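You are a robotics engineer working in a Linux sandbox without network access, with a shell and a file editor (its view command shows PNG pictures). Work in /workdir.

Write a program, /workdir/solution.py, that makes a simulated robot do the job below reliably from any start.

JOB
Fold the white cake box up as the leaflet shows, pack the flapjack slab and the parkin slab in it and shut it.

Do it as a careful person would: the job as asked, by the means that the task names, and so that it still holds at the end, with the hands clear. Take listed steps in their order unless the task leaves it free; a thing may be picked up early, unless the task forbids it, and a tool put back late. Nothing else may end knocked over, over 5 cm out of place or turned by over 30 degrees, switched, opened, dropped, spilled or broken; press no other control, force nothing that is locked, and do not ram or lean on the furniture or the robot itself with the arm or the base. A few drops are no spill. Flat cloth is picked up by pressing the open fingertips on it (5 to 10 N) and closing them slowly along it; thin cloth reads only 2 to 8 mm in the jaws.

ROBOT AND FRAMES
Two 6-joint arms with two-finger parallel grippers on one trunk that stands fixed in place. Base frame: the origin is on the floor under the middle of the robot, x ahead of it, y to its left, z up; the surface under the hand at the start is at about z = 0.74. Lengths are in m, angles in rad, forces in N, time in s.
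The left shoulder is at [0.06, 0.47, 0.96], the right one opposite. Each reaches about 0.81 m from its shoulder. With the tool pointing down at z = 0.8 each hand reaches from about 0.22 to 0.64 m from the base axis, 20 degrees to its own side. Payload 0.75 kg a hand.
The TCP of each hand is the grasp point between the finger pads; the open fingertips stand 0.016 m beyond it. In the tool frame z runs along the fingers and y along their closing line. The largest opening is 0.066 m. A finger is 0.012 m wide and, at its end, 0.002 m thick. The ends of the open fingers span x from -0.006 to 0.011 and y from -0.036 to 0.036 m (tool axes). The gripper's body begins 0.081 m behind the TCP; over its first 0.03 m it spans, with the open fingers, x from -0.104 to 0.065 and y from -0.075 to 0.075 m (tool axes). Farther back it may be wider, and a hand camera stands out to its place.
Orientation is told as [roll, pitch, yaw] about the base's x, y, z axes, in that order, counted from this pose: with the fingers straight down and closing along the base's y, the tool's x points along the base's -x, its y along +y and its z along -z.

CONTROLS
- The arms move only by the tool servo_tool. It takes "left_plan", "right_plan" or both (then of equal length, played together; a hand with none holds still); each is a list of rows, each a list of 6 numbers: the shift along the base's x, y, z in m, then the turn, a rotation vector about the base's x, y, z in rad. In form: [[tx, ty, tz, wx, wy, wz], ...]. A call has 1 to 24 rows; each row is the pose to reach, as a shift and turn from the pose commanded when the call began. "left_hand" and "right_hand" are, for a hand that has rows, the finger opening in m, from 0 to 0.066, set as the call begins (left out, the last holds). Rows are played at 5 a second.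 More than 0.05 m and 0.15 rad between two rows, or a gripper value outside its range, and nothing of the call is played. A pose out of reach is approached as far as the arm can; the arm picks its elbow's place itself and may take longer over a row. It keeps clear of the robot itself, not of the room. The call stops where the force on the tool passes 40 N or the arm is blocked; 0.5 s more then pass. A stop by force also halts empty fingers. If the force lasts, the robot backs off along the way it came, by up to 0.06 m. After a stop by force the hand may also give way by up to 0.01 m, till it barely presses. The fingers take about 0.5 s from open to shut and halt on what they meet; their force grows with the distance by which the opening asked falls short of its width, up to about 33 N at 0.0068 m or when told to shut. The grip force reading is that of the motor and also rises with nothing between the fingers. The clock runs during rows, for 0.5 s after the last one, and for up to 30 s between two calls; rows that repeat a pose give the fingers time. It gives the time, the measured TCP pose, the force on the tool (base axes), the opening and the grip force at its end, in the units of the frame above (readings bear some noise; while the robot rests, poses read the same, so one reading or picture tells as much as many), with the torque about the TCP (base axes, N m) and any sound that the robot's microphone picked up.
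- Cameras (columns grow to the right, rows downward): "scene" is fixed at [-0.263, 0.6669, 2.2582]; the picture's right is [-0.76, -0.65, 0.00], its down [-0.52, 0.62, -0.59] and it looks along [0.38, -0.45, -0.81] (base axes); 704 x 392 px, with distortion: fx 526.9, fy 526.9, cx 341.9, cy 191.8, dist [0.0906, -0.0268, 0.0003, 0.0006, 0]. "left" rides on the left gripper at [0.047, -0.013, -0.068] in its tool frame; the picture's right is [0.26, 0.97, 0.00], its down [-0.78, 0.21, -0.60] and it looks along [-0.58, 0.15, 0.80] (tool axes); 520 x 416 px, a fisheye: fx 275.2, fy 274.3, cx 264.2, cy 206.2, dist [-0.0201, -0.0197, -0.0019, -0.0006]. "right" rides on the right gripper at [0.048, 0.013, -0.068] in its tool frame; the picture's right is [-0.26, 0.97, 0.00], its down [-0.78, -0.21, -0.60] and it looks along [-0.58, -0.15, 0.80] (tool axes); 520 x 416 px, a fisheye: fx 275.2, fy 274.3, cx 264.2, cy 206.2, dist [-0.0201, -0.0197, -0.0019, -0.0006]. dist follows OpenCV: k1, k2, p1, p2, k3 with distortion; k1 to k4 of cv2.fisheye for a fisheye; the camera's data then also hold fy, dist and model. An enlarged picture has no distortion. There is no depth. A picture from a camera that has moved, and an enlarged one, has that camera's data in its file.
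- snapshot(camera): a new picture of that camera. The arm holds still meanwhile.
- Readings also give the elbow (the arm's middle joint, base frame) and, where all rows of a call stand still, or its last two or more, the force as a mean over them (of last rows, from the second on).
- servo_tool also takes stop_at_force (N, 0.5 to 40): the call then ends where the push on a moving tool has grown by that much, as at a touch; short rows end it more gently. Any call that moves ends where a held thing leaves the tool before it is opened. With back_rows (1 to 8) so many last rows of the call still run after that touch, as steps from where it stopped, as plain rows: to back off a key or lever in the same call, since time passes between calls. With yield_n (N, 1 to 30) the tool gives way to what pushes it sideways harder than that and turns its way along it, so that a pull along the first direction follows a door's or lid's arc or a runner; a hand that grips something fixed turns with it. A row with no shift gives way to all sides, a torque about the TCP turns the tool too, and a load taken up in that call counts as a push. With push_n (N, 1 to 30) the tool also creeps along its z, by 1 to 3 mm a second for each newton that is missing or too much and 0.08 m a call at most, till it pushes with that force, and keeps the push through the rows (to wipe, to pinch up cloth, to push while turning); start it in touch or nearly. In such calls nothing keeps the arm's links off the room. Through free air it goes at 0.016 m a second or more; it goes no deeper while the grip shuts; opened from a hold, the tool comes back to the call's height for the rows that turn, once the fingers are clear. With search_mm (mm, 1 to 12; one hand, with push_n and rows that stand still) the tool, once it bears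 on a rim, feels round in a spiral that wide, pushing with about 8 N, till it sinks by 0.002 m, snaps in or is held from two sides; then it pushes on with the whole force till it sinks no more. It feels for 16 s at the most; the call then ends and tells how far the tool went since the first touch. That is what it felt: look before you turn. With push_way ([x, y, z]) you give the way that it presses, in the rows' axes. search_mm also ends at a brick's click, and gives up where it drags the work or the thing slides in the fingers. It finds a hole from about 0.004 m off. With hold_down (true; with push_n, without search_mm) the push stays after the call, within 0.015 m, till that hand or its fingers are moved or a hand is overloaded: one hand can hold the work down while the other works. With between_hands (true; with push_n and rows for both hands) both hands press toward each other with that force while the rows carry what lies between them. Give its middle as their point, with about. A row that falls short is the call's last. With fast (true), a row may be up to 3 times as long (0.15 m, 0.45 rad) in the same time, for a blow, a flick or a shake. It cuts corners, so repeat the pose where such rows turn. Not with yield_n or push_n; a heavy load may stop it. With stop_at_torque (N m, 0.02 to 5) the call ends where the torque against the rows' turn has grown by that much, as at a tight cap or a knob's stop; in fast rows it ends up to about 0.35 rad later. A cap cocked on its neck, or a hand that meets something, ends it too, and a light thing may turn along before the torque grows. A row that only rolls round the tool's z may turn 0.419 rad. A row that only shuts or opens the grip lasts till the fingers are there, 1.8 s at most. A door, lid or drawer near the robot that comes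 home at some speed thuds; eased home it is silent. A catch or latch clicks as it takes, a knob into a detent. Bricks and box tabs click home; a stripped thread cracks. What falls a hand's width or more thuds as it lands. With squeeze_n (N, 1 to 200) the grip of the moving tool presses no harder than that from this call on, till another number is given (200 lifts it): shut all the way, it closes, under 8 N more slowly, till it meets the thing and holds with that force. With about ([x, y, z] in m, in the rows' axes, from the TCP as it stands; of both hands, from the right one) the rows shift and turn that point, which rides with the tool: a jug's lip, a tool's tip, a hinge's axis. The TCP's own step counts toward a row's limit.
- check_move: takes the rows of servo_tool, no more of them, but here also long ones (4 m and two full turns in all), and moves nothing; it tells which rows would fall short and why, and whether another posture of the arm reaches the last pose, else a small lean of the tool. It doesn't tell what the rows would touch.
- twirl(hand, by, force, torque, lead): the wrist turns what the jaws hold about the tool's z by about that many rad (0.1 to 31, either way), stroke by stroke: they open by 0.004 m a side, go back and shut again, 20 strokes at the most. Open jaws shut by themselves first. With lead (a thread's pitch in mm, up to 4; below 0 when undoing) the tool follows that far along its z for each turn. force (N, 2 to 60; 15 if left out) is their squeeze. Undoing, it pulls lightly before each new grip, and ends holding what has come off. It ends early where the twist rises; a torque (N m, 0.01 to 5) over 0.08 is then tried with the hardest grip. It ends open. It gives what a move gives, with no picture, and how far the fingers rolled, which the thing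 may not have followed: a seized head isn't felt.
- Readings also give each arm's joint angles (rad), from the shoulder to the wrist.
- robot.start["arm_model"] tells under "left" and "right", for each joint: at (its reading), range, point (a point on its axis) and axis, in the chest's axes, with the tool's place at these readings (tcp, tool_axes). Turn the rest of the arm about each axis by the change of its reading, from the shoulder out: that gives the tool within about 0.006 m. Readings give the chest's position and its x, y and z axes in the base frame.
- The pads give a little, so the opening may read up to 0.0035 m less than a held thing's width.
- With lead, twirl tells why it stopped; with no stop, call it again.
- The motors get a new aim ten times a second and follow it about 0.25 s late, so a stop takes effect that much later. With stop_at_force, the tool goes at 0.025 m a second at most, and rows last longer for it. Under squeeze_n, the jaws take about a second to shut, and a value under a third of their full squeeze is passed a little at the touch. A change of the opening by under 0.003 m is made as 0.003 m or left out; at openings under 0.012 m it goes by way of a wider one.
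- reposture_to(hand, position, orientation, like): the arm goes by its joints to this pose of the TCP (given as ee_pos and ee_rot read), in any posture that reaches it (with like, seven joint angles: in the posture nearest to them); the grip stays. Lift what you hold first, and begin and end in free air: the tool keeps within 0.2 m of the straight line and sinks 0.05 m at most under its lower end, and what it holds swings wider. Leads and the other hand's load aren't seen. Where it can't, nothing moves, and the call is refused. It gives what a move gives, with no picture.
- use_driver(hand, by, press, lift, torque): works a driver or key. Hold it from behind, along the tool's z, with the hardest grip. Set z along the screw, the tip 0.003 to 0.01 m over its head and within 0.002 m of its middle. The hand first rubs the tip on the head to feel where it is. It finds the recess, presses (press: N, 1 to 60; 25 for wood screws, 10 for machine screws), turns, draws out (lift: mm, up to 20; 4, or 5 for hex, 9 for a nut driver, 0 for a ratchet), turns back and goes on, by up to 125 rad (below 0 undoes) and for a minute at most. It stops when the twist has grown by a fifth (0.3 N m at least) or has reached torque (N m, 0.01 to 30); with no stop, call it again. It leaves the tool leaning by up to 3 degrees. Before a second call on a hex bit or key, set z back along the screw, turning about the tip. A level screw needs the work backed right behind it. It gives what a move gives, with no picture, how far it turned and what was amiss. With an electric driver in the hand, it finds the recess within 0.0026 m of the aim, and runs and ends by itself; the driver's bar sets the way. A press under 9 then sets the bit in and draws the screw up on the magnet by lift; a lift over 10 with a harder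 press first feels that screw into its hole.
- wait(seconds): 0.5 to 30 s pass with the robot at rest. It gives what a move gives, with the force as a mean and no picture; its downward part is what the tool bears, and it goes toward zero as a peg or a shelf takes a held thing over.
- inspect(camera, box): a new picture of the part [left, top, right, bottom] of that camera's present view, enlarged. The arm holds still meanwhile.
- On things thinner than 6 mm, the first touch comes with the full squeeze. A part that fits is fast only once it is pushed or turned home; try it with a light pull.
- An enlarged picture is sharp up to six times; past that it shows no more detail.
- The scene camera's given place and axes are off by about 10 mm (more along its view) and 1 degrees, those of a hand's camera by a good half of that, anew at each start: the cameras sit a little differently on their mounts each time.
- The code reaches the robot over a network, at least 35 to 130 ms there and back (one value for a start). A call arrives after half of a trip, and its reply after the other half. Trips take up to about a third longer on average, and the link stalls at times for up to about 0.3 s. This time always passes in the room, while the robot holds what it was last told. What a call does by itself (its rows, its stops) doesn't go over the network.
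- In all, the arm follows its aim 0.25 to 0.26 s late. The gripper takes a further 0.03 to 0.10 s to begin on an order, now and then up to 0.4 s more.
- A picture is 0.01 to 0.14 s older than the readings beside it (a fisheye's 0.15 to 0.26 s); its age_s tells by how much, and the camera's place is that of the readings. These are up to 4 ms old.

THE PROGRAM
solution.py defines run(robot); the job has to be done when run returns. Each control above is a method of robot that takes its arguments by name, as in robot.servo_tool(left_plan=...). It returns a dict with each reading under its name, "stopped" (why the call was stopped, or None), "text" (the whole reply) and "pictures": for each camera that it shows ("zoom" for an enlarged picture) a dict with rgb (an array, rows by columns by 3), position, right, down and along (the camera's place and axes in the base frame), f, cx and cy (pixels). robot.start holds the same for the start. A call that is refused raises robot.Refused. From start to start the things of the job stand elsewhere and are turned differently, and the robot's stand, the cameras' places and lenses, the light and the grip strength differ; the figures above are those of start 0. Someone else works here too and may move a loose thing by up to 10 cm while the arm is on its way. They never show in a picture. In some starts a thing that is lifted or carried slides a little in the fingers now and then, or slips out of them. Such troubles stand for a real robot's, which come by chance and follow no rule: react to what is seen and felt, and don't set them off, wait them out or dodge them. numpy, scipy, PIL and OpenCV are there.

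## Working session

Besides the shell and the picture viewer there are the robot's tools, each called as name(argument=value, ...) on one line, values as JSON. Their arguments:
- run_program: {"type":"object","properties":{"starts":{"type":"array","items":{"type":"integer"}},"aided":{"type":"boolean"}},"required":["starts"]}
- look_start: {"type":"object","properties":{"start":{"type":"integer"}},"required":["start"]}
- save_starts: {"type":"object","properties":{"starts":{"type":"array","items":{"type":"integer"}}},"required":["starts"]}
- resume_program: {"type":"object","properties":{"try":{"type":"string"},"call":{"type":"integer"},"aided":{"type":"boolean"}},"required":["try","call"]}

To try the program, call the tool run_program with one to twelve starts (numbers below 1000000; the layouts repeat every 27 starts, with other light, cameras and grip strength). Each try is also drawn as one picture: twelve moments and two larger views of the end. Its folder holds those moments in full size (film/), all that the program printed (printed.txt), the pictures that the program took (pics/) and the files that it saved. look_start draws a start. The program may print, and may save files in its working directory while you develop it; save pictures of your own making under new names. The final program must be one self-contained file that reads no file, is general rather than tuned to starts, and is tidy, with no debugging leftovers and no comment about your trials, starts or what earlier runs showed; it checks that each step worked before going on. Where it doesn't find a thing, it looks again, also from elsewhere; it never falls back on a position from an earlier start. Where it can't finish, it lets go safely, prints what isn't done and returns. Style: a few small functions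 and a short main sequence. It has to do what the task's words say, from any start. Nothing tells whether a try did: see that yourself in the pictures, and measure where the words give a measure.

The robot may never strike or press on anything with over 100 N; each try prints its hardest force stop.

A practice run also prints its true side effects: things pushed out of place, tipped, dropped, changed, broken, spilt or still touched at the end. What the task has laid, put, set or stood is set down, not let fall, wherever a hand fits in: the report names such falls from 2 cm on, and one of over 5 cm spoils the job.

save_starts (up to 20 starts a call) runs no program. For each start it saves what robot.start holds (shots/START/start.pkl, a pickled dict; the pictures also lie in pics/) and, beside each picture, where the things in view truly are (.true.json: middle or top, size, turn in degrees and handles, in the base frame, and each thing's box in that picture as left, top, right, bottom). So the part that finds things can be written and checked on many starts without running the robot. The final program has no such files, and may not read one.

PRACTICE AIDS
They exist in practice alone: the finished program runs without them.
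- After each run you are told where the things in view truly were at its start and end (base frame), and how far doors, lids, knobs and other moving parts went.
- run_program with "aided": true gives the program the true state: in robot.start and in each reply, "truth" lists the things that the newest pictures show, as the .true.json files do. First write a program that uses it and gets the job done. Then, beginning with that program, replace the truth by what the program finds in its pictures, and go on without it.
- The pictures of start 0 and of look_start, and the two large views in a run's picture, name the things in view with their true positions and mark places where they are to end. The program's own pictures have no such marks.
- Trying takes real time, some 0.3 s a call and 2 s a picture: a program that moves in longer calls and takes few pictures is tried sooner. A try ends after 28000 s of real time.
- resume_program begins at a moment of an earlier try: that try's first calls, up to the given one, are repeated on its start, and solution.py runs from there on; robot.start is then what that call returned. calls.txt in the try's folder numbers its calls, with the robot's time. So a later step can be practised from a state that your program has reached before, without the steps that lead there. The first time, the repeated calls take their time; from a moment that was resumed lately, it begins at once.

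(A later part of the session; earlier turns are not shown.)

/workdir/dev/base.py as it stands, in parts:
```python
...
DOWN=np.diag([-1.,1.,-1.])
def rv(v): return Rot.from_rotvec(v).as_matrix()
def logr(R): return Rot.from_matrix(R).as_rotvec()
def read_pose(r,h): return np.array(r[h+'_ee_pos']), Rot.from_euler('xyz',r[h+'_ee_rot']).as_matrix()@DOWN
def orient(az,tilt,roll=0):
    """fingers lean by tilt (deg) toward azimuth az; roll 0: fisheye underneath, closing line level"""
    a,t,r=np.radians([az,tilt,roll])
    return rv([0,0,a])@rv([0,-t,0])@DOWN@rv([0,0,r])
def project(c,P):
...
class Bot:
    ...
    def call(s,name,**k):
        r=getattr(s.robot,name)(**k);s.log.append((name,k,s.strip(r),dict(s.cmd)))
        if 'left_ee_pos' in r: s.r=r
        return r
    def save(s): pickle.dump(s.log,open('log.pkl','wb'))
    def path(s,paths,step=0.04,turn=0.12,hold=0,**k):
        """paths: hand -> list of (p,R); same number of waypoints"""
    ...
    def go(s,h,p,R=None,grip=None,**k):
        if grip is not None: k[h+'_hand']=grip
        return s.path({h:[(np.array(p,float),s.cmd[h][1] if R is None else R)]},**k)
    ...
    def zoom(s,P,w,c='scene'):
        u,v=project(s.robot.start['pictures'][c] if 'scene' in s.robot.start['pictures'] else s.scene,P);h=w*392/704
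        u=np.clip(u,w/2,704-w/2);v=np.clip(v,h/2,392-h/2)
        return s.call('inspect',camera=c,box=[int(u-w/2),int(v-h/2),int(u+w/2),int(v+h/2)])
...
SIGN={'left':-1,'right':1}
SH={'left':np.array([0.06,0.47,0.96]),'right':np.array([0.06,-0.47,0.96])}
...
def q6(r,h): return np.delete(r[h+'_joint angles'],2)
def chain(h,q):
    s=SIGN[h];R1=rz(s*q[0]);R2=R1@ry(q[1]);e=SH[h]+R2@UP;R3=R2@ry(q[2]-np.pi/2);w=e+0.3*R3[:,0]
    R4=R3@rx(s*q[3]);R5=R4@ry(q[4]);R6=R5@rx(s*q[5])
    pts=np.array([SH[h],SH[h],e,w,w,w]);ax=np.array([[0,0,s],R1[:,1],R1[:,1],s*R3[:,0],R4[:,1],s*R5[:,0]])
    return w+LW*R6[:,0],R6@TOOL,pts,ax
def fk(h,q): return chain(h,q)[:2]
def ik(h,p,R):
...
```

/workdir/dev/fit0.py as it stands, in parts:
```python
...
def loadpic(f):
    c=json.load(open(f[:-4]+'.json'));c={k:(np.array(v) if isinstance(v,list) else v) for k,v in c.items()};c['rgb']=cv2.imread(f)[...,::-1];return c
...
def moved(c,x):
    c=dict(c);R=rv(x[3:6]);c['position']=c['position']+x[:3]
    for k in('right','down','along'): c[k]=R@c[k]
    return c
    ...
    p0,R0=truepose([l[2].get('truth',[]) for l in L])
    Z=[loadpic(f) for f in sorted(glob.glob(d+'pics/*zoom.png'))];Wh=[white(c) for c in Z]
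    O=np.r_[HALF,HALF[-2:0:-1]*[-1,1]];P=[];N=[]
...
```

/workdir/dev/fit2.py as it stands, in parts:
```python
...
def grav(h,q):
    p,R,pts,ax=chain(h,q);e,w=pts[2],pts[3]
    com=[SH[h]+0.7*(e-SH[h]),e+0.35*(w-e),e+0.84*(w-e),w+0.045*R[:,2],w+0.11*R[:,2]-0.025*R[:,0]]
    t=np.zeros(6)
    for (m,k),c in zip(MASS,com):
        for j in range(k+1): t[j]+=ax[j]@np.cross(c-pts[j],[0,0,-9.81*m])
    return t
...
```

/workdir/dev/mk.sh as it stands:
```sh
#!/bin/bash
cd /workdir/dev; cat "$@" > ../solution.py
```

```bash
cd /workdir/dev; cat > fr.py <<'E'
from fit2 import *
for run in sys.argv[1:]:
  L=pickle.load(open('/workdir/runs/'+run+'/log.pkl','rb'))
  for h in('left','right'):
    rows=[]
    for i,l in enumerate(L):
        if l[0]=='servo_tool' and h+'_plan' in l[1] and L[min(i+1,len(L)-1)][0]=='snapshot' and len(l[1][h+'_plan'])>6 and i>2:
            p,R=l[3][h];qc=ik(h,p,R);q=ik(h,*read_pose(l[2],h));pl=np.array(l[1][h+'_plan'])
            p0=p-pl[-1,:3];R0=rv(pl[-1,3:]).T@R
            Q=np.array([ik(h,p0+r[:3],rv(r[3:])@R0) for r in pl])
            mv=Q[-1]-Q[-6]
            _,_,pts,ax=chain(h,q);F=np.array(l[2][h+'_ft_force']);M=np.array(l[2][h+'_moment']);pp=fk(h,q)[0]
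            tau=np.array([ax[j]@(np.cross(pp-pts[j],F)+M) for j in range(6)])
            rows.append((q-qc,mv,grav(h,q),tau))
    E,MV,G,T=[np.array(x) for x in zip(*rows)]
    print(run,h,len(E))
    for j in range(6):
        ok=abs(MV[:,j])>0.02;A=np.c_[np.ones(len(E)),np.sign(MV[:,j]),G[:,j]][ok];c=np.linalg.lstsq(A,E[ok,j],rcond=None)[0];res=E[ok,j]-A@c
        A2=np.c_[np.ones(len(E)),E[:,j],G[:,j]];c2=np.linalg.lstsq(A2,T[:,j],rcond=None)[0]
        print(' j',j+1,'n',ok.sum(),'const,fric,grav (mrad)',np.round(c*1000,2),'res',np.round(res.std()*1000,2),'| G range',np.round([G[:,j].min(),G[:,j].max()],2),'| tau=',np.round(c2,2),np.round((T[:,j]-A2@c2).std(),3),'tau sd',T[:,j].std().round(2))
E
python3 fr.py 005_start12 005_start22
```

```text
005_start12 left 26
 j 1 n 17 const,fric,grav (mrad) [ 0.14 -3.38  0.  ] res 6.7 | G range [0. 0.] | tau= [ 0.18 16.23  0.  ] 0.434 tau sd 0.45
 j 2 n 16 const,fric,grav (mrad) [-94.2  -11.94  12.97] res 16.2 | G range [5.76 9.19] | tau= [ 1.71  7.09 -0.19] 0.702 tau sd 0.74
 j 3 n 22 const,fric,grav (mrad) [-91.14   5.78  26.53] res 34.16 | G range [2.84 3.58] | tau= [-5.97 -5.48  1.89] 1.626 tau sd 1.68
 j 4 n 21 const,fric,grav (mrad) [ -9.42 -14.8   -7.17] res 51.04 | G range [-0.34  0.39] | tau= [ 0.   -0.04  0.12] 0.142 tau sd 0.14
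 j 5 n 21 const,fric,grav (mrad) [  34.89    5.35 -104.42] res 31.33 | G range [-0.16  0.48] | tau= [ 0.35  7.53 -1.95] 1.158 tau sd 1.27
 j 6 n 26 const,fric,grav (mrad) [   9.65  -12.45 -159.99] res 46.82 | G range [-0.05  0.08] | tau= [-0.01 -0.09  0.15] 0.081 tau sd 0.08
005_start12 right 24
 j 1 n 21 const,fric,grav (mrad) [-1.81 -6.1   0.  ] res 5.94 | G range [0. 0.] | tau= [ 0.16 26.16  0.  ] 0.479 tau sd 0.52
 j 2 n 17 const,fric,grav (mrad) [-28.11 -16.54   4.74] res 8.92 | G range [6.23 8.63] | tau= [-1.1   4.2   0.16] 0.802 tau sd 0.81
 j 3 n 19 const,fric,grav (mrad) [-50.28 -11.97  17.49] res 19.56 | G range [2.88 3.48] | tau= [-4.59 40.27  1.38] 1.505 tau sd 1.8
 j 4 n 23 const,fric,grav (mrad) [  4.8  -17.13 -42.51] res 14.95 | G range [-0.38  0.32] | tau= [-0.05  2.07  0.24] 0.178 tau sd 0.19
 j 5 n 20 const,fric,grav (mrad) [  8.12  -5.15 -52.5 ] res 19.63 | G range [-0.21  0.34] | tau= [  0.22 -17.8   -2.37] 1.167 tau sd 1.24
 j 6 n 22 const,fric,grav (mrad) [ -5.34  -0.35 126.1 ] res 17.58 | G range [-0.09  0.09] | tau= [-0.    0.35 -0.58] 0.069 tau sd 0.07
005_start22 left 25
 j 1 n 17 const,fric,grav (mrad) [-1.2  -7.67  0.  ] res 6.19 | G range [0. 0.] | tau= [ 0.2  11.84  0.  ] 0.429 tau sd 0.44
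 j 2 n 15 const,fric,grav (mrad) [-84.85 -14.92  13.33] res 16.7 | G range [4.87 9.11] | tau= [-0.75 -4.99  0.17] 0.454 tau sd 0.49
 j 3 n 16 const,fric,grav (mrad) [16.17  0.34 -8.17] res 34.57 | G range [2.55 3.49] | tau= [-6.23  9.23  2.09] 1.573 tau sd 1.66
 j 4 n 17 const,fric,grav (mrad) [ -8.47 -19.88 -34.3 ] res 36.68 | G range [-0.34  0.24] | tau= [-0.01  1.9   0.26] 0.145 tau sd 0.17
 j 5 n 19 const,fric,grav (mrad) [ 13.54 -10.69 -94.78] res 23.32 | G range [-0.28  0.39] | tau= [0.07 1.35 0.19] 1.337 tau sd 1.34
 j 6 n 24 const,fric,grav (mrad) [  4.62  -2.42 -16.64] res 34.73 | G range [-0.02  0.08] | tau= [ 0.   -0.56  0.46] 0.066 tau sd 0.07
005_start22 right 26
 j 1 n 17 const,fric,grav (mrad) [-2.16 -1.99  0.  ] res 5.69 | G range [0. 0.] | tau= [-0.04 -6.81  0.  ] 0.507 tau sd 0.51
 j 2 n 22 const,fric,grav (mrad) [-14.95 -10.52   3.74] res 8.83 | G range [6.03 9.28] | tau= [  0.93 -12.27  -0.07] 0.534 tau sd 0.55
 j 3 n 23 const,fric,grav (mrad) [-87.16   0.87  24.14] res 17.62 | G range [2.78 3.56] | tau= [-10.44   0.48   3.22] 1.659 tau sd 1.78
 j 4 n 20 const,fric,grav (mrad) [  2.17 -16.3  -43.8 ] res 33.11 | G range [-0.3   0.42] | tau= [-0.   -0.41 -0.19] 0.126 tau sd 0.13
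 j 5 n 21 const,fric,grav (mrad) [ 28.34  -2.   -42.38] res 22.92 | G range [-0.2   0.49] | tau= [ 0.06  4.45 -1.8 ] 1.362 tau sd 1.39
 j 6 n 24 const,fric,grav (mrad) [-5.36 -3.31 49.57] res 34.24 | G range [-0.05  0.1 ] | tau= [-0.01  0.54  0.13] 0.07 tau sd 0.07
```

```bash
cd /workdir/dev; cat > e3.py <<'E'
def run(robot):
    b=Bot(robot)
    for h in b.cmd: b.cmd[h]=(b.cmd[h][0],DOWN)
    Q={}
    for h in b.cmd:
        s=SIGN[h];Q[h]=ik(h,np.array([0.36,-s*0.15,0.86]),orient(s*50,35))
    b.path({h:[fk(h,Q[h])] for h in Q},hold=3)
    for j,st in enumerate([.004,.004,.005,.012,.012,.012]):
        for d in [1]*8+[-1]*16+[1]*12+[-1]*4:
            for h in Q: Q[h][j]+=d*st
            b.path({h:[fk(h,Q[h])] for h in Q})
    b.call('wait',seconds=3)
    b.save()
E
./mk.sh base.py e3.py
```

```text
(no output)
```

run_program(starts=[6,13])

```text
start 6: the program ran to its end; ended at 209 s after 242 calls; force stops 0; side effects: none; picture: runs/006_start6/film.png
truly, at the start (base frame, m): white cake box middle [0.384, -0.069, 0.741], turned 0.0 degrees; flapjack slab middle [0.555, -0.346, 0.75], turned 44.0 degrees; white cake box inside top [0.384, -0.067, 0.743], turned 0.0 degrees; parkin slab middle [0.569, 0.322, 0.75], turned 42.0 degrees; white cake box wall top middle [0.383, -0.197, 0.741], turned to -0.0 degrees (shut 90.0, open 0.0); white cake box front wall middle [0.384, -0.17, 0.741], turned to -0.0 degrees (shut 90.0, open 0.0); white cake box inner wall middle [0.383, -0.224, 0.741], turned to 0.0 degrees (shut 90.0, open 0.0); white cake box lid middle [0.386, 0.127, 0.741], turned to 0.0 degrees (shut 90.0, open 0.0); white cake box back wall middle [0.385, 0.032, 0.741], turned to -0.0 degrees (shut 90.0, open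 0.0); white cake box left lid wing middle [0.291, 0.131, 0.741], turned to 0.0 degrees (shut 90.0, open 0.0); white cake box left front ear middle [0.278, -0.171, 0.741], turned to -0.0 degrees (shut 90.0, open 0.0); white cake box left back ear middle [0.28, 0.032, 0.741], turned to 0.0 degrees (shut 90.0, open 0.0); white cake box right front ear middle [0.489, -0.172, 0.741], turned to -0.0 degrees (shut 90.0, open 0.0); white cake box lid flap middle [0.387, 0.218, 0.741], turned to 0.0 degrees (shut 90.0, open 0.0); white cake box right lid wing middle [0.481, 0.129, 0.741], turned to 0.0 degrees (shut 90.0, open 0.0); white cake box left side middle [0.279, -0.068, 0.741], turned to -0.0 degrees (shut 90.0, open 0.0)
truly, at the end (base frame, m): white cake box middle [0.384, -0.069, 0.741], turned 0.0 degrees; flapjack slab middle [0.555, -0.346, 0.75], turned 44.0 degrees; white cake box inside top [0.384, -0.067, 0.743], turned 0.0 degrees; parkin slab middle [0.569, 0.322, 0.75], turned 42.0 degrees; white cake box lid middle [0.386, 0.127, 0.741], turned to 0.0 degrees (shut 90.0, open 0.0); white cake box front wall middle [0.384, -0.17, 0.741], turned to -0.0 degrees (shut 90.0, open 0.0); white cake box wall top middle [0.383, -0.197, 0.741], turned to -0.0 degrees (shut 90.0, open 0.0); white cake box left lid wing middle [0.291, 0.131, 0.741], turned to 0.0 degrees (shut 90.0, open 0.0); white cake box lid flap middle [0.387, 0.218, 0.741], turned to 0.0 degrees (shut 90.0, open 0.0); white cake box inner wall middle [0.383, -0.224, 0.741], turned to 0.0 degrees (shut 90.0, open 0.0); white cake box left front ear middle [0.278, -0.171, 0.741], turned to -0.0 degrees (shut 90.0, open 0.0); white cake box back wall middle [0.385, 0.032, 0.741], turned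 to -0.0 degrees (shut 90.0, open 0.0); white cake box left side middle [0.279, -0.068, 0.741], turned to -0.0 degrees (shut 90.0, open 0.0); white cake box right lid wing middle [0.481, 0.129, 0.741], turned to 0.0 degrees (shut 90.0, open 0.0); white cake box right front ear middle [0.489, -0.172, 0.741], turned to -0.0 degrees (shut 90.0, open 0.0); white cake box left back ear middle [0.28, 0.032, 0.741], turned to 0.0 degrees (shut 90.0, open 0.0)
truly, parts that move: white cake box wall top turns from 90 (shut) to 0 (open) degrees: -0 at the start, -0 to -0 on the way, -0 at the end; white cake box front wall turns from 90 (shut) to 0 (open) degrees: -0 at the start, -0 to -0 on the way, -0 at the end; white cake box inner wall turns from 90 (shut) to 0 (open) degrees: 0 at the start, 0 to 0 on the way, 0 at the end; white cake box lid turns from 90 (shut) to 0 (open) degrees: 0 at the start, 0 to 0 on the way, 0 at the end; white cake box back wall turns from 90 (shut) to 0 (open) degrees: -0 at the start, -0 to -0 on the way, -0 at the end; white cake box left lid wing turns from 90 (shut) to 0 (open) degrees: 0 at the start, 0 to 0 on the way, 0 at the end; white cake box left front ear turns from 90 (shut) to 0 (open) degrees: -0 at the start, -0 to -0 on the way, -0 at the end; white cake box left back ear turns from 90 (shut) to 0 (open) degrees: 0 at the start, 0 to 0 on the way, 0 at the end

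start 13: the program ran to its end; ended at 200 s after 242 calls; force stops 0; side effects: none; picture: runs/006_start13/film.png
truly, at the start (base frame, m): white cake box middle [0.496, -0.027, 0.741], turned 5.0 degrees; flapjack slab middle [0.422, -0.357, 0.75], turned -164.0 degrees; white cake box inside top [0.496, -0.025, 0.743], turned 5.0 degrees; parkin slab middle [0.362, 0.371, 0.75], turned 34.0 degrees; white cake box left front ear middle [0.401, -0.139, 0.741], turned to -0.0 degrees (shut 90.0, open 0.0); white cake box left side middle [0.391, -0.037, 0.741], turned to -0.0 degrees (shut 90.0, open 0.0); white cake box wall top middle [0.508, -0.154, 0.741], turned to -0.0 degrees (shut 90.0, open 0.0); white cake box front wall middle [0.506, -0.127, 0.741], turned to -0.0 degrees (shut 90.0, open 0.0); white cake box inner wall middle [0.511, -0.181, 0.741], turned to 0.0 degrees (shut 90.0, open 0.0); white cake box left lid wing middle [0.382, 0.163, 0.741], turned to 0.0 degrees (shut 90.0, open 0.0); white cake box left back ear middle [0.382, 0.063, 0.741], turned to 0.0 degrees (shut 90.0, open 0.0); white cake box right front ear middle [0.611, -0.119, 0.741], turned to -0.0 degrees (shut 90.0, open 0.0); white cake box lid middle [0.478, 0.169, 0.741], turned to 0.0 degrees (shut 90.0, open 0.0); white cake box back wall middle [0.487, 0.074, 0.741], turned to -0.0 degrees (shut 90.0, open 0.0); white cake box right side middle [0.601, -0.017, 0.741], turned to -0.0 degrees (shut 90.0, open 0.0); white cake box lid flap middle [0.469, 0.259, 0.741], turned to 0.0 degrees (shut 90.0, open 0.0)
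truly, at the end (base frame, m): white cake box middle [0.496, -0.027, 0.741], turned 5.0 degrees; flapjack slab middle [0.422, -0.357, 0.75], turned -164.0 degrees; white cake box inside top [0.496, -0.025, 0.743], turned 5.0 degrees; parkin slab middle [0.362, 0.371, 0.75], turned 34.0 degrees; white cake box left front ear middle [0.401, -0.139, 0.741], turned to -0.0 degrees (shut 90.0, open 0.0); white cake box left lid wing middle [0.382, 0.163, 0.741], turned to 0.0 degrees (shut 90.0, open 0.0); white cake box left back ear middle [0.382, 0.063, 0.741], turned to 0.0 degrees (shut 90.0, open 0.0); white cake box left side middle [0.391, -0.037, 0.741], turned to -0.0 degrees (shut 90.0, open 0.0); white cake box lid middle [0.478, 0.169, 0.741], turned to 0.0 degrees (shut 90.0, open 0.0); white cake box wall top middle [0.508, -0.154, 0.741], turned to -0.0 degrees (shut 90.0, open 0.0); white cake box front wall middle [0.506, -0.127, 0.741], turned to -0.0 degrees (shut 90.0, open 0.0); white cake box inner wall middle [0.511, -0.181, 0.741], turned to 0.0 degrees (shut 90.0, open 0.0); white cake box back wall middle [0.487, 0.074, 0.741], turned to -0.0 degrees (shut 90.0, open 0.0); white cake box lid flap middle [0.469, 0.259, 0.741], turned to 0.0 degrees (shut 90.0, open 0.0); white cake box right lid wing middle [0.572, 0.181, 0.741], turned to 0.0 degrees (shut 90.0, open 0.0); white cake box right front ear middle [0.611, -0.119, 0.741], turned to -0.0 degrees (shut 90.0, open 0.0)
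truly, parts that move: white cake box left front ear turns from 90 (shut) to 0 (open) degrees: -0 at the start, -0 to -0 on the way, -0 at the end; white cake box left side turns from 90 (shut) to 0 (open) degrees: -0 at the start, -0 to -0 on the way, -0 at the end; white cake box wall top turns from 90 (shut) to 0 (open) degrees: -0 at the start, -0 to -0 on the way, -0 at the end; white cake box front wall turns from 90 (shut) to 0 (open) degrees: -0 at the start, -0 to -0 on the way, -0 at the end; white cake box inner wall turns from 90 (shut) to 0 (open) degrees: 0 at the start, 0 to 0 on the way, 0 at the end; white cake box left lid wing turns from 90 (shut) to 0 (open) degrees: 0 at the start, 0 to 0 on the way, 0 at the end; white cake box left back ear turns from 90 (shut) to 0 (open) degrees: 0 at the start, 0 to 0 on the way, 0 at the end; white cake box right front ear turns from 90 (shut) to 0 (open) degrees: -0 at the start, -0 to -0 on the way, -0 at the end
```

```bash
cd /workdir/dev; cat > plot.py <<'E'
import cv2,numpy as np
COL=[(0,0,255),(0,160,0),(255,0,0),(0,160,200),(200,0,200),(160,160,0),(0,0,0)]
def plot(series,title='',w=330,h=250,dots=True,line=True):
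    im=np.full((h,w,3),255,np.uint8);X=np.concatenate([s[0] for s in series]);Y=np.concatenate([s[1] for s in series])
    x0,x1,y0,y1=X.min(),X.max()+1e-9,Y.min(),Y.max()+1e-9
    f=lambda x,y:np.c_[35+(np.asarray(x)-x0)/(x1-x0)*(w-45),h-20-(np.asarray(y)-y0)/(y1-y0)*(h-40)].astype(np.int32)
    if y0<0<y1: cv2.polylines(im,[f([x0,x1],[0,0])],False,(200,200,200))
    for s,c in zip(series,COL):
        P=f(*s)
        if line: cv2.polylines(im,[P],False,c,1,cv2.LINE_AA)
        if dots:
            for p in P: cv2.circle(im,tuple(map(int,p)),2,c,-1)
    for t,p in((title,(60,12)),('%.3g'%y1,(0,24)),('%.3g'%y0,(0,h-20)),('%.3g'%x0,(30,h-4)),('%.3g'%x1,(w-45,h-4))): cv2.putText(im,t,p,0,0.42,(0,0,0),1,cv2.LINE_AA)
    return im
def grid(ims,cols,out='/tmp/m.png'):
    ims=list(ims)+[ims[0]*0]*(-len(ims)%cols);cv2.imwrite(out,np.vstack([np.hstack(ims[i:i+cols]) for i in range(0,len(ims),cols)]))
E
cat > fr2.py <<'E'
from base import *;from plot import *;import glob
ims=[]
for d in sorted(glob.glob('/workdir/runs/006*')):
  L=pickle.load(open(d+'/log.pkl','rb'))
  S={}
  for h in('left','right'):
    C=np.array([ik(h,*l[3][h]) for l in L[-241:-1]]);Q=np.array([q6(l[2],h) for l in L[-241:-1]]);S[h]=C,Q
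  for j in range(6):
    s=slice(40*j,40*j+40);ims.append(plot([((C[s,j]-C[0,j])*1000,(Q[s,j]-C[s,j])*1000) for C,Q in S.values()],f'j{j+1} err vs cmd'))
  for j in range(6): ims.append(plot([(np.arange(240),(Q[:,j]-C[:,j])*1000) for C,Q in S.values()],f'j{j+1} err',dots=False))
grid(ims,6)
E
python3 fr2.py
```

```text
(no output)
```

View /tmp/m.png

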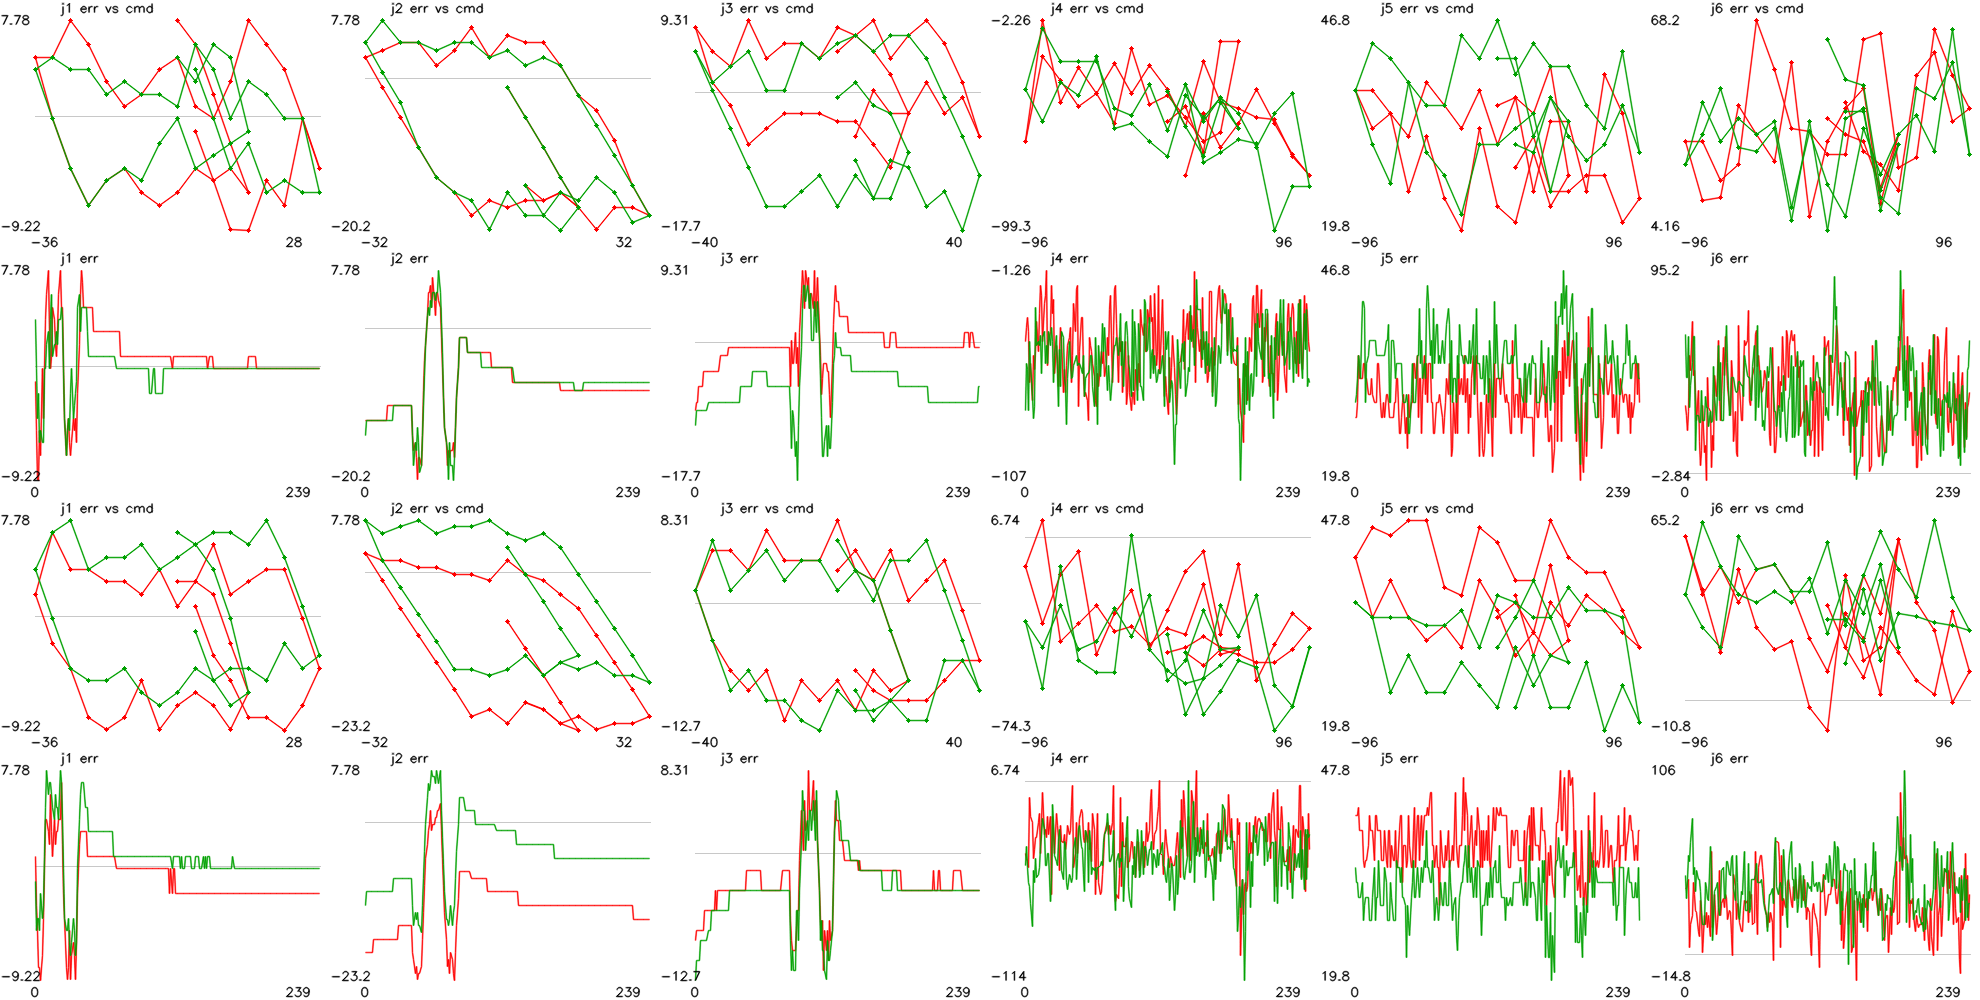

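```bash
cd /workdir/dev; cat > fr3.py <<'E'
from base import *;from plot import *;import glob
ims=[]
for d in sorted(glob.glob('/workdir/runs/006*'))[:1]:
  L=pickle.load(open(d+'/log.pkl','rb'))
  print(L[0][2]['left_ee_rot'],L[0][2]['right_ee_rot'],L[0][2]['left_ft_force'])
  for h in('left','right'):
    LL=L[-241:-1]
    E=np.array([np.r_[(read_pose(l[2],h)[0]-l[3][h][0])*1000,1000*logr(l[3][h][1].T@read_pose(l[2],h)[1])] for l in LL])
    F=np.array([l[2][h+'_ft_force']+l[2][h+'_moment'] for l in LL])
    n=np.arange(240)
    ims+=[plot([(n,E[:,k]) for k in range(3)],'pos',500,dots=False),plot([(n,E[:,k]) for k in range(3,6)],'rot tool',500,dots=False),plot([(n,F[:,k]) for k in range(3)],'F',500,dots=False),plot([(n,F[:,k]) for k in range(3,6)],'M',500,dots=False)]
    print(h,q6(L[-2][2],h),q6(L[-1][2],h),E[130:].std(0))
    print(np.array([q6(l[2],h) for l in LL[50:58]]))
grid(ims,4)
E
python3 fr3.py
```

```text
[0.018, 0.014, -0.002] [-0.016, 0.016, 0.007] [0.0, 0.3, -0.2]
left [ 0.798  0.194  2.183  0.243  0.182 -0.305] [ 0.798  0.194  2.183  0.237  0.182 -0.302] [0.7095 0.5766 0.6545 2.9555 4.2854 4.009 ]
[[ 0.801  0.218  2.183  0.22   0.187 -0.281]
 [ 0.801  0.216  2.183  0.222  0.185 -0.283]
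 [ 0.801  0.216  2.183  0.218  0.188 -0.281]
 [ 0.801  0.215  2.183  0.208  0.18  -0.267]
 [ 0.801  0.211  2.183  0.25   0.185 -0.309]
 [ 0.801  0.208  2.183  0.246  0.185 -0.311]
 [ 0.801  0.201  2.183  0.243  0.178 -0.304]
 [ 0.801  0.201  2.183  0.237  0.183 -0.297]]
right [ 0.798  0.195  2.178  0.227  0.185 -0.281] [ 0.798  0.195  2.178  0.225  0.183 -0.281] [0.8437 0.6307 0.5964 3.1214 4.2727 4.1932]
[[ 0.799  0.216  2.18   0.22   0.182 -0.288]
 [ 0.799  0.216  2.18   0.229  0.182 -0.291]
 [ 0.799  0.216  2.18   0.232  0.188 -0.297]
 [ 0.799  0.213  2.18   0.232  0.188 -0.298]
 [ 0.799  0.208  2.18   0.234  0.194 -0.298]
 [ 0.799  0.206  2.18   0.241  0.187 -0.305]
 [ 0.799  0.201  2.18   0.241  0.19  -0.309]
 [ 0.799  0.199  2.18   0.225  0.185 -0.293]]
```

View /tmp/m.png

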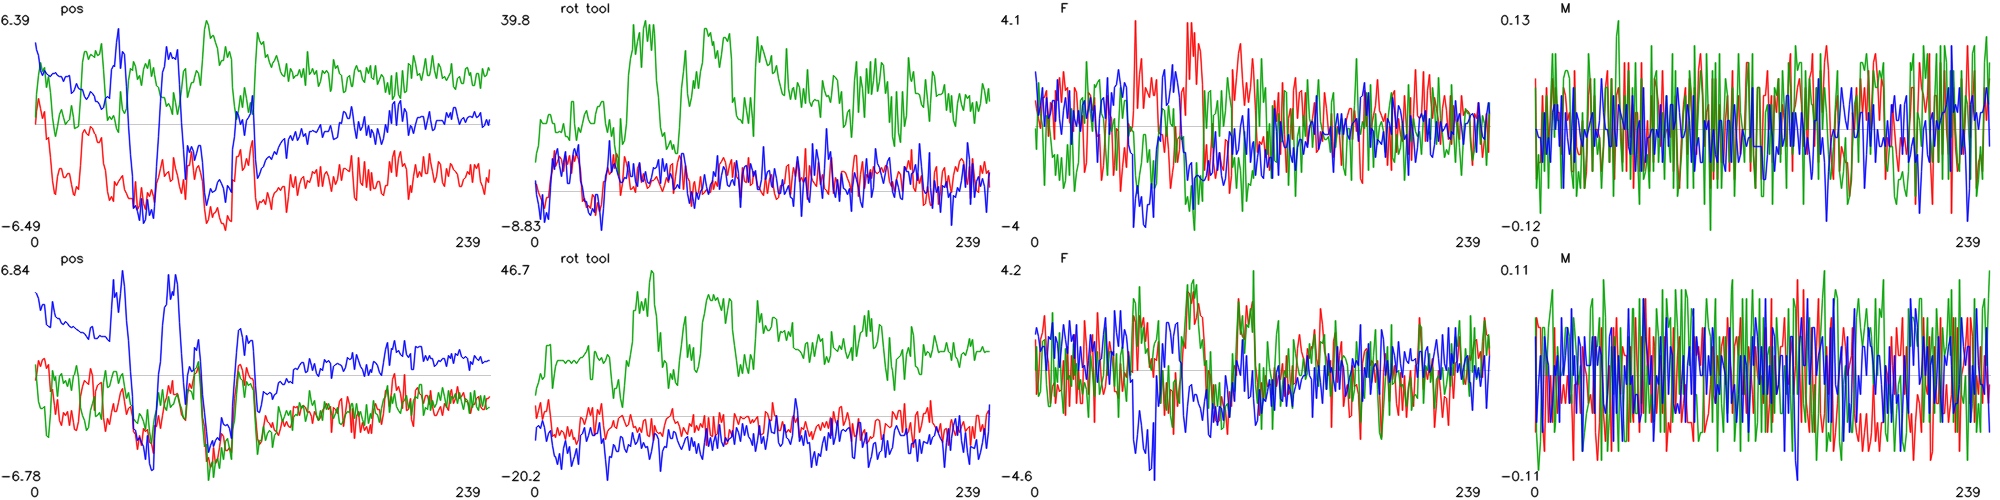

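```bash
cd /workdir/dev; cat > e4.py <<'E'
def run(robot):
    b=Bot(robot);h='right'
    off=np.radians([-0.5,1.2,0.3,3.5,1.8,1.0]);Bt=np.array([7.6,-3.4,-2.6])/1000;BR=rv(np.radians([.8,-.9,-.5]))
    def cmd(p,R):
        return fk(h,ik(h,SH[h]+BR.T@(p-Bt-SH[h]),BR.T@R)-off)
    b.go('left',[0.3,0.55,1.0],orient(0,0))
    P=np.array([0.36,0.0,0.86]);c=robot.start['pictures']['scene'];v=P-np.array(c['position']);v/=np.linalg.norm(v)
    z=np.array([0,0,-1.])-v*(-v[2]);z/=np.linalg.norm(z);P=P+0.03*z
    for x,g in((-v,0.066),(-v,0.0),(np.cross(z,v),0.0),(-np.cross(z,v),0.066),(-np.cross(z,v),0.0)):
        R=np.c_[x,np.cross(z,x),z];p,R=cmd(P,R);q=ik(h,p,R);q0=q6(b.r,h)
        b.path({h:[fk(h,q0+(q-q0)*t) for t in np.linspace(0,1,6)[1:]]},hold=3,right_hand=g)
        for k in range(2):
            pp,RR=read_pose(b.r,h);b.go(h,b.cmd[h][0]+p-pp,R@RR.T@b.cmd[h][1],hold=2)
        print(np.round((read_pose(b.r,h)[0]-p)*1000,1),np.degrees(logr(read_pose(b.r,h)[1]@R.T)))
        b.zoom(P-0.03*z,120);b.zoom(P-0.08*z,260)
    b.save()
E
./mk.sh base.py e4.py
```

```text
(no output)
```

run_program(starts=[22])

```text
start 22: the program ran to its end; ended at 38 s after 27 calls; force stops 0; side effects: none; picture: runs/007_start22/film.png
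truly, at the start (base frame, m): white cake box middle [0.392, -0.032, 0.741], turned 16.0 degrees; flapjack slab middle [0.414, -0.342, 0.75], turned 114.0 degrees; white cake box inside top [0.391, -0.031, 0.743], turned 16.0 degrees; parkin slab middle [0.504, 0.331, 0.75], turned -102.0 degrees; white cake box left front ear middle [0.317, -0.159, 0.741], turned to -0.0 degrees (shut 90.0, open 0.0); white cake box inner wall middle [0.433, -0.182, 0.741], turned to 0.0 degrees (shut 90.0, open 0.0); white cake box wall top middle [0.426, -0.156, 0.741], turned to -0.0 degrees (shut 90.0, open 0.0); white cake box front wall middle [0.418, -0.129, 0.741], turned to -0.0 degrees (shut 90.0, open 0.0); white cake box lid middle [0.339, 0.157, 0.741], turned to 0.0 degrees (shut 90.0, open 0.0); white cake box left side middle [0.29, -0.061, 0.741], turned to -0.0 degrees (shut 90.0, open 0.0); white cake box left lid wing middle [0.246, 0.134, 0.741], turned to 0.0 degrees (shut 90.0, open 0.0); white cake box back wall middle [0.365, 0.065, 0.741], turned to -0.0 degrees (shut 90.0, open 0.0); white cake box lid flap middle [0.315, 0.244, 0.741], turned to 0.0 degrees (shut 90.0, open 0.0); white cake box right front ear middle [0.521, -0.103, 0.741], turned to -0.0 degrees (shut 90.0, open 0.0); white cake box right lid wing middle [0.43, 0.185, 0.741], turned to 0.0 degrees (shut 90.0, open 0.0); white cake box left back ear middle [0.263, 0.036, 0.741], turned to 0.0 degrees (shut 90.0, open 0.0)
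truly, at the end (base frame, m): white cake box middle [0.392, -0.032, 0.741], turned 16.0 degrees; flapjack slab middle [0.414, -0.342, 0.75], turned 114.0 degrees; white cake box inside top [0.391, -0.031, 0.743], turned 16.0 degrees; parkin slab middle [0.504, 0.331, 0.75], turned -102.0 degrees; white cake box back wall middle [0.365, 0.065, 0.741], turned to -0.0 degrees (shut 90.0, open 0.0); white cake box left back ear middle [0.263, 0.036, 0.741], turned to 0.0 degrees (shut 90.0, open 0.0); white cake box left side middle [0.29, -0.061, 0.741], turned to -0.0 degrees (shut 90.0, open 0.0); white cake box right back ear middle [0.466, 0.092, 0.741], turned to 0.0 degrees (shut 90.0, open 0.0); white cake box lid middle [0.339, 0.157, 0.741], turned to 0.0 degrees (shut 90.0, open 0.0); white cake box right side middle [0.493, -0.004, 0.741], turned to -0.0 degrees (shut 90.0, open 0.0); white cake box left lid wing middle [0.246, 0.134, 0.741], turned to 0.0 degrees (shut 90.0, open 0.0); white cake box front wall middle [0.418, -0.129, 0.741], turned to -0.0 degrees (shut 90.0, open 0.0); white cake box right lid wing middle [0.43, 0.185, 0.741], turned to 0.0 degrees (shut 90.0, open 0.0); white cake box left front ear middle [0.317, -0.159, 0.741], turned to -0.0 degrees (shut 90.0, open 0.0); white cake box wall top middle [0.426, -0.156, 0.741], turned to -0.0 degrees (shut 90.0, open 0.0); white cake box right front ear middle [0.521, -0.103, 0.741], turned to -0.0 degrees (shut 90.0, open 0.0)
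truly, parts that move: white cake box left front ear turns from 90 (shut) to 0 (open) degrees: -0 at the start, -0 to -0 on the way, -0 at the end; white cake box inner wall turns from 90 (shut) to 0 (open) degrees: 0 at the start, 0 to 0 on the way, 0 at the end; white cake box wall top turns from 90 (shut) to 0 (open) degrees: -0 at the start, -0 to -0 on the way, -0 at the end; white cake box front wall turns from 90 (shut) to 0 (open) degrees: -0 at the start, -0 to -0 on the way, -0 at the end; white cake box lid turns from 90 (shut) to 0 (open) degrees: 0 at the start, 0 to 0 on the way, 0 at the end; white cake box left side turns from 90 (shut) to 0 (open) degrees: -0 at the start, -0 to -0 on the way, -0 at the end; white cake box left lid wing turns from 90 (shut) to 0 (open) degrees: 0 at the start, 0 to 0 on the way, 0 at the end; white cake box back wall turns from 90 (shut) to 0 (open) degrees: -0 at the start, -0 to -0 on the way, -0 at the end
[-2.6 -0.7 -2.4] [-0.4244  0.2075  0.2694]
[0.4 1.  1.1] [ 0.2423 -0.1773  0.2794]
[ 0.3 -1.  -0.8] [-0.2996 -0.2279  0.2076]
[ 0.   0.2 -1.1] [ 0.0734  0.1623 -0.0147]
[-0.3 -0.9 -3.7] [-0.4115  0.2184 -0.3873]
```

```bash
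cd /workdir/dev; cat > shape.py <<'E'
from fit0 import *
d=glob.glob('/workdir/runs/007*')[0]+'/';L=pickle.load(open(d+'log.pkl','rb'));h='right'
off=np.radians([-0.5,1.2,0.3,3.5,1.8,1.0]);Bt=np.array([7.6,-3.4,-2.6])/1000;BR=rv(np.radians([.8,-.9,-.5]))
X=np.array([0.0134,-0.0046,0.0041,0.0337,0.0013,0.0033])
fs=sorted(glob.glob(d+'pics/*zoom.png'));idx=[i for i,l in enumerate(L) if l[0]=='inspect'];ims=[]
for n in range(0,len(fs),2):
    r=L[idx[n]-1][2];p,R=fk(h,q6(r,h)+off);p=SH[h]+BR@(p-SH[h])+Bt;R=BR@R
    k=1 if n<4 else 0;S=3000
    a,z=np.meshgrid(np.arange(-0.12,0.12,1/S),np.arange(-0.21,0.03,1/S));G=p+a[...,None]*R[:,k]+z[...,None]*R[:,2];W=None
    for f in(fs[n+1],fs[n]):
        c=loadpic(f);q=project(moved(c,X),G).astype(np.float32);m=cv2.remap(np.ones(c['rgb'].shape[:2],np.float32),q,None,cv2.INTER_LINEAR)[...,None]>0.999
        w=cv2.remap(c['rgb'],q,None,cv2.INTER_CUBIC);W=w if W is None else np.where(m,w,W)
    im=(255*(W[...,::-1]/255.)**0.6).astype(np.uint8).copy()
    for t in range(-120,121,20): cv2.line(im,(int((t+120)*3),0),(int((t+120)*3),720),(0,200,0) if t else (0,0,255));cv2.putText(im,str(t),(int((t+120)*3)+2,712),0,.4,(255,0,0))
    for t in range(-200,31,20): cv2.line(im,(0,int((t+210)*3)),(720,int((t+210)*3)),(0,200,0) if t else (0,0,255));cv2.putText(im,str(t),(2,int((t+210)*3)-2),0,.4,(255,0,0))
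    ims.append(im)
cv2.imwrite('/tmp/m.png',np.vstack([np.hstack(ims[:2]),np.hstack([ims[2],ims[4]])]))
E
python3 shape.py
```

```text
(no output)
```

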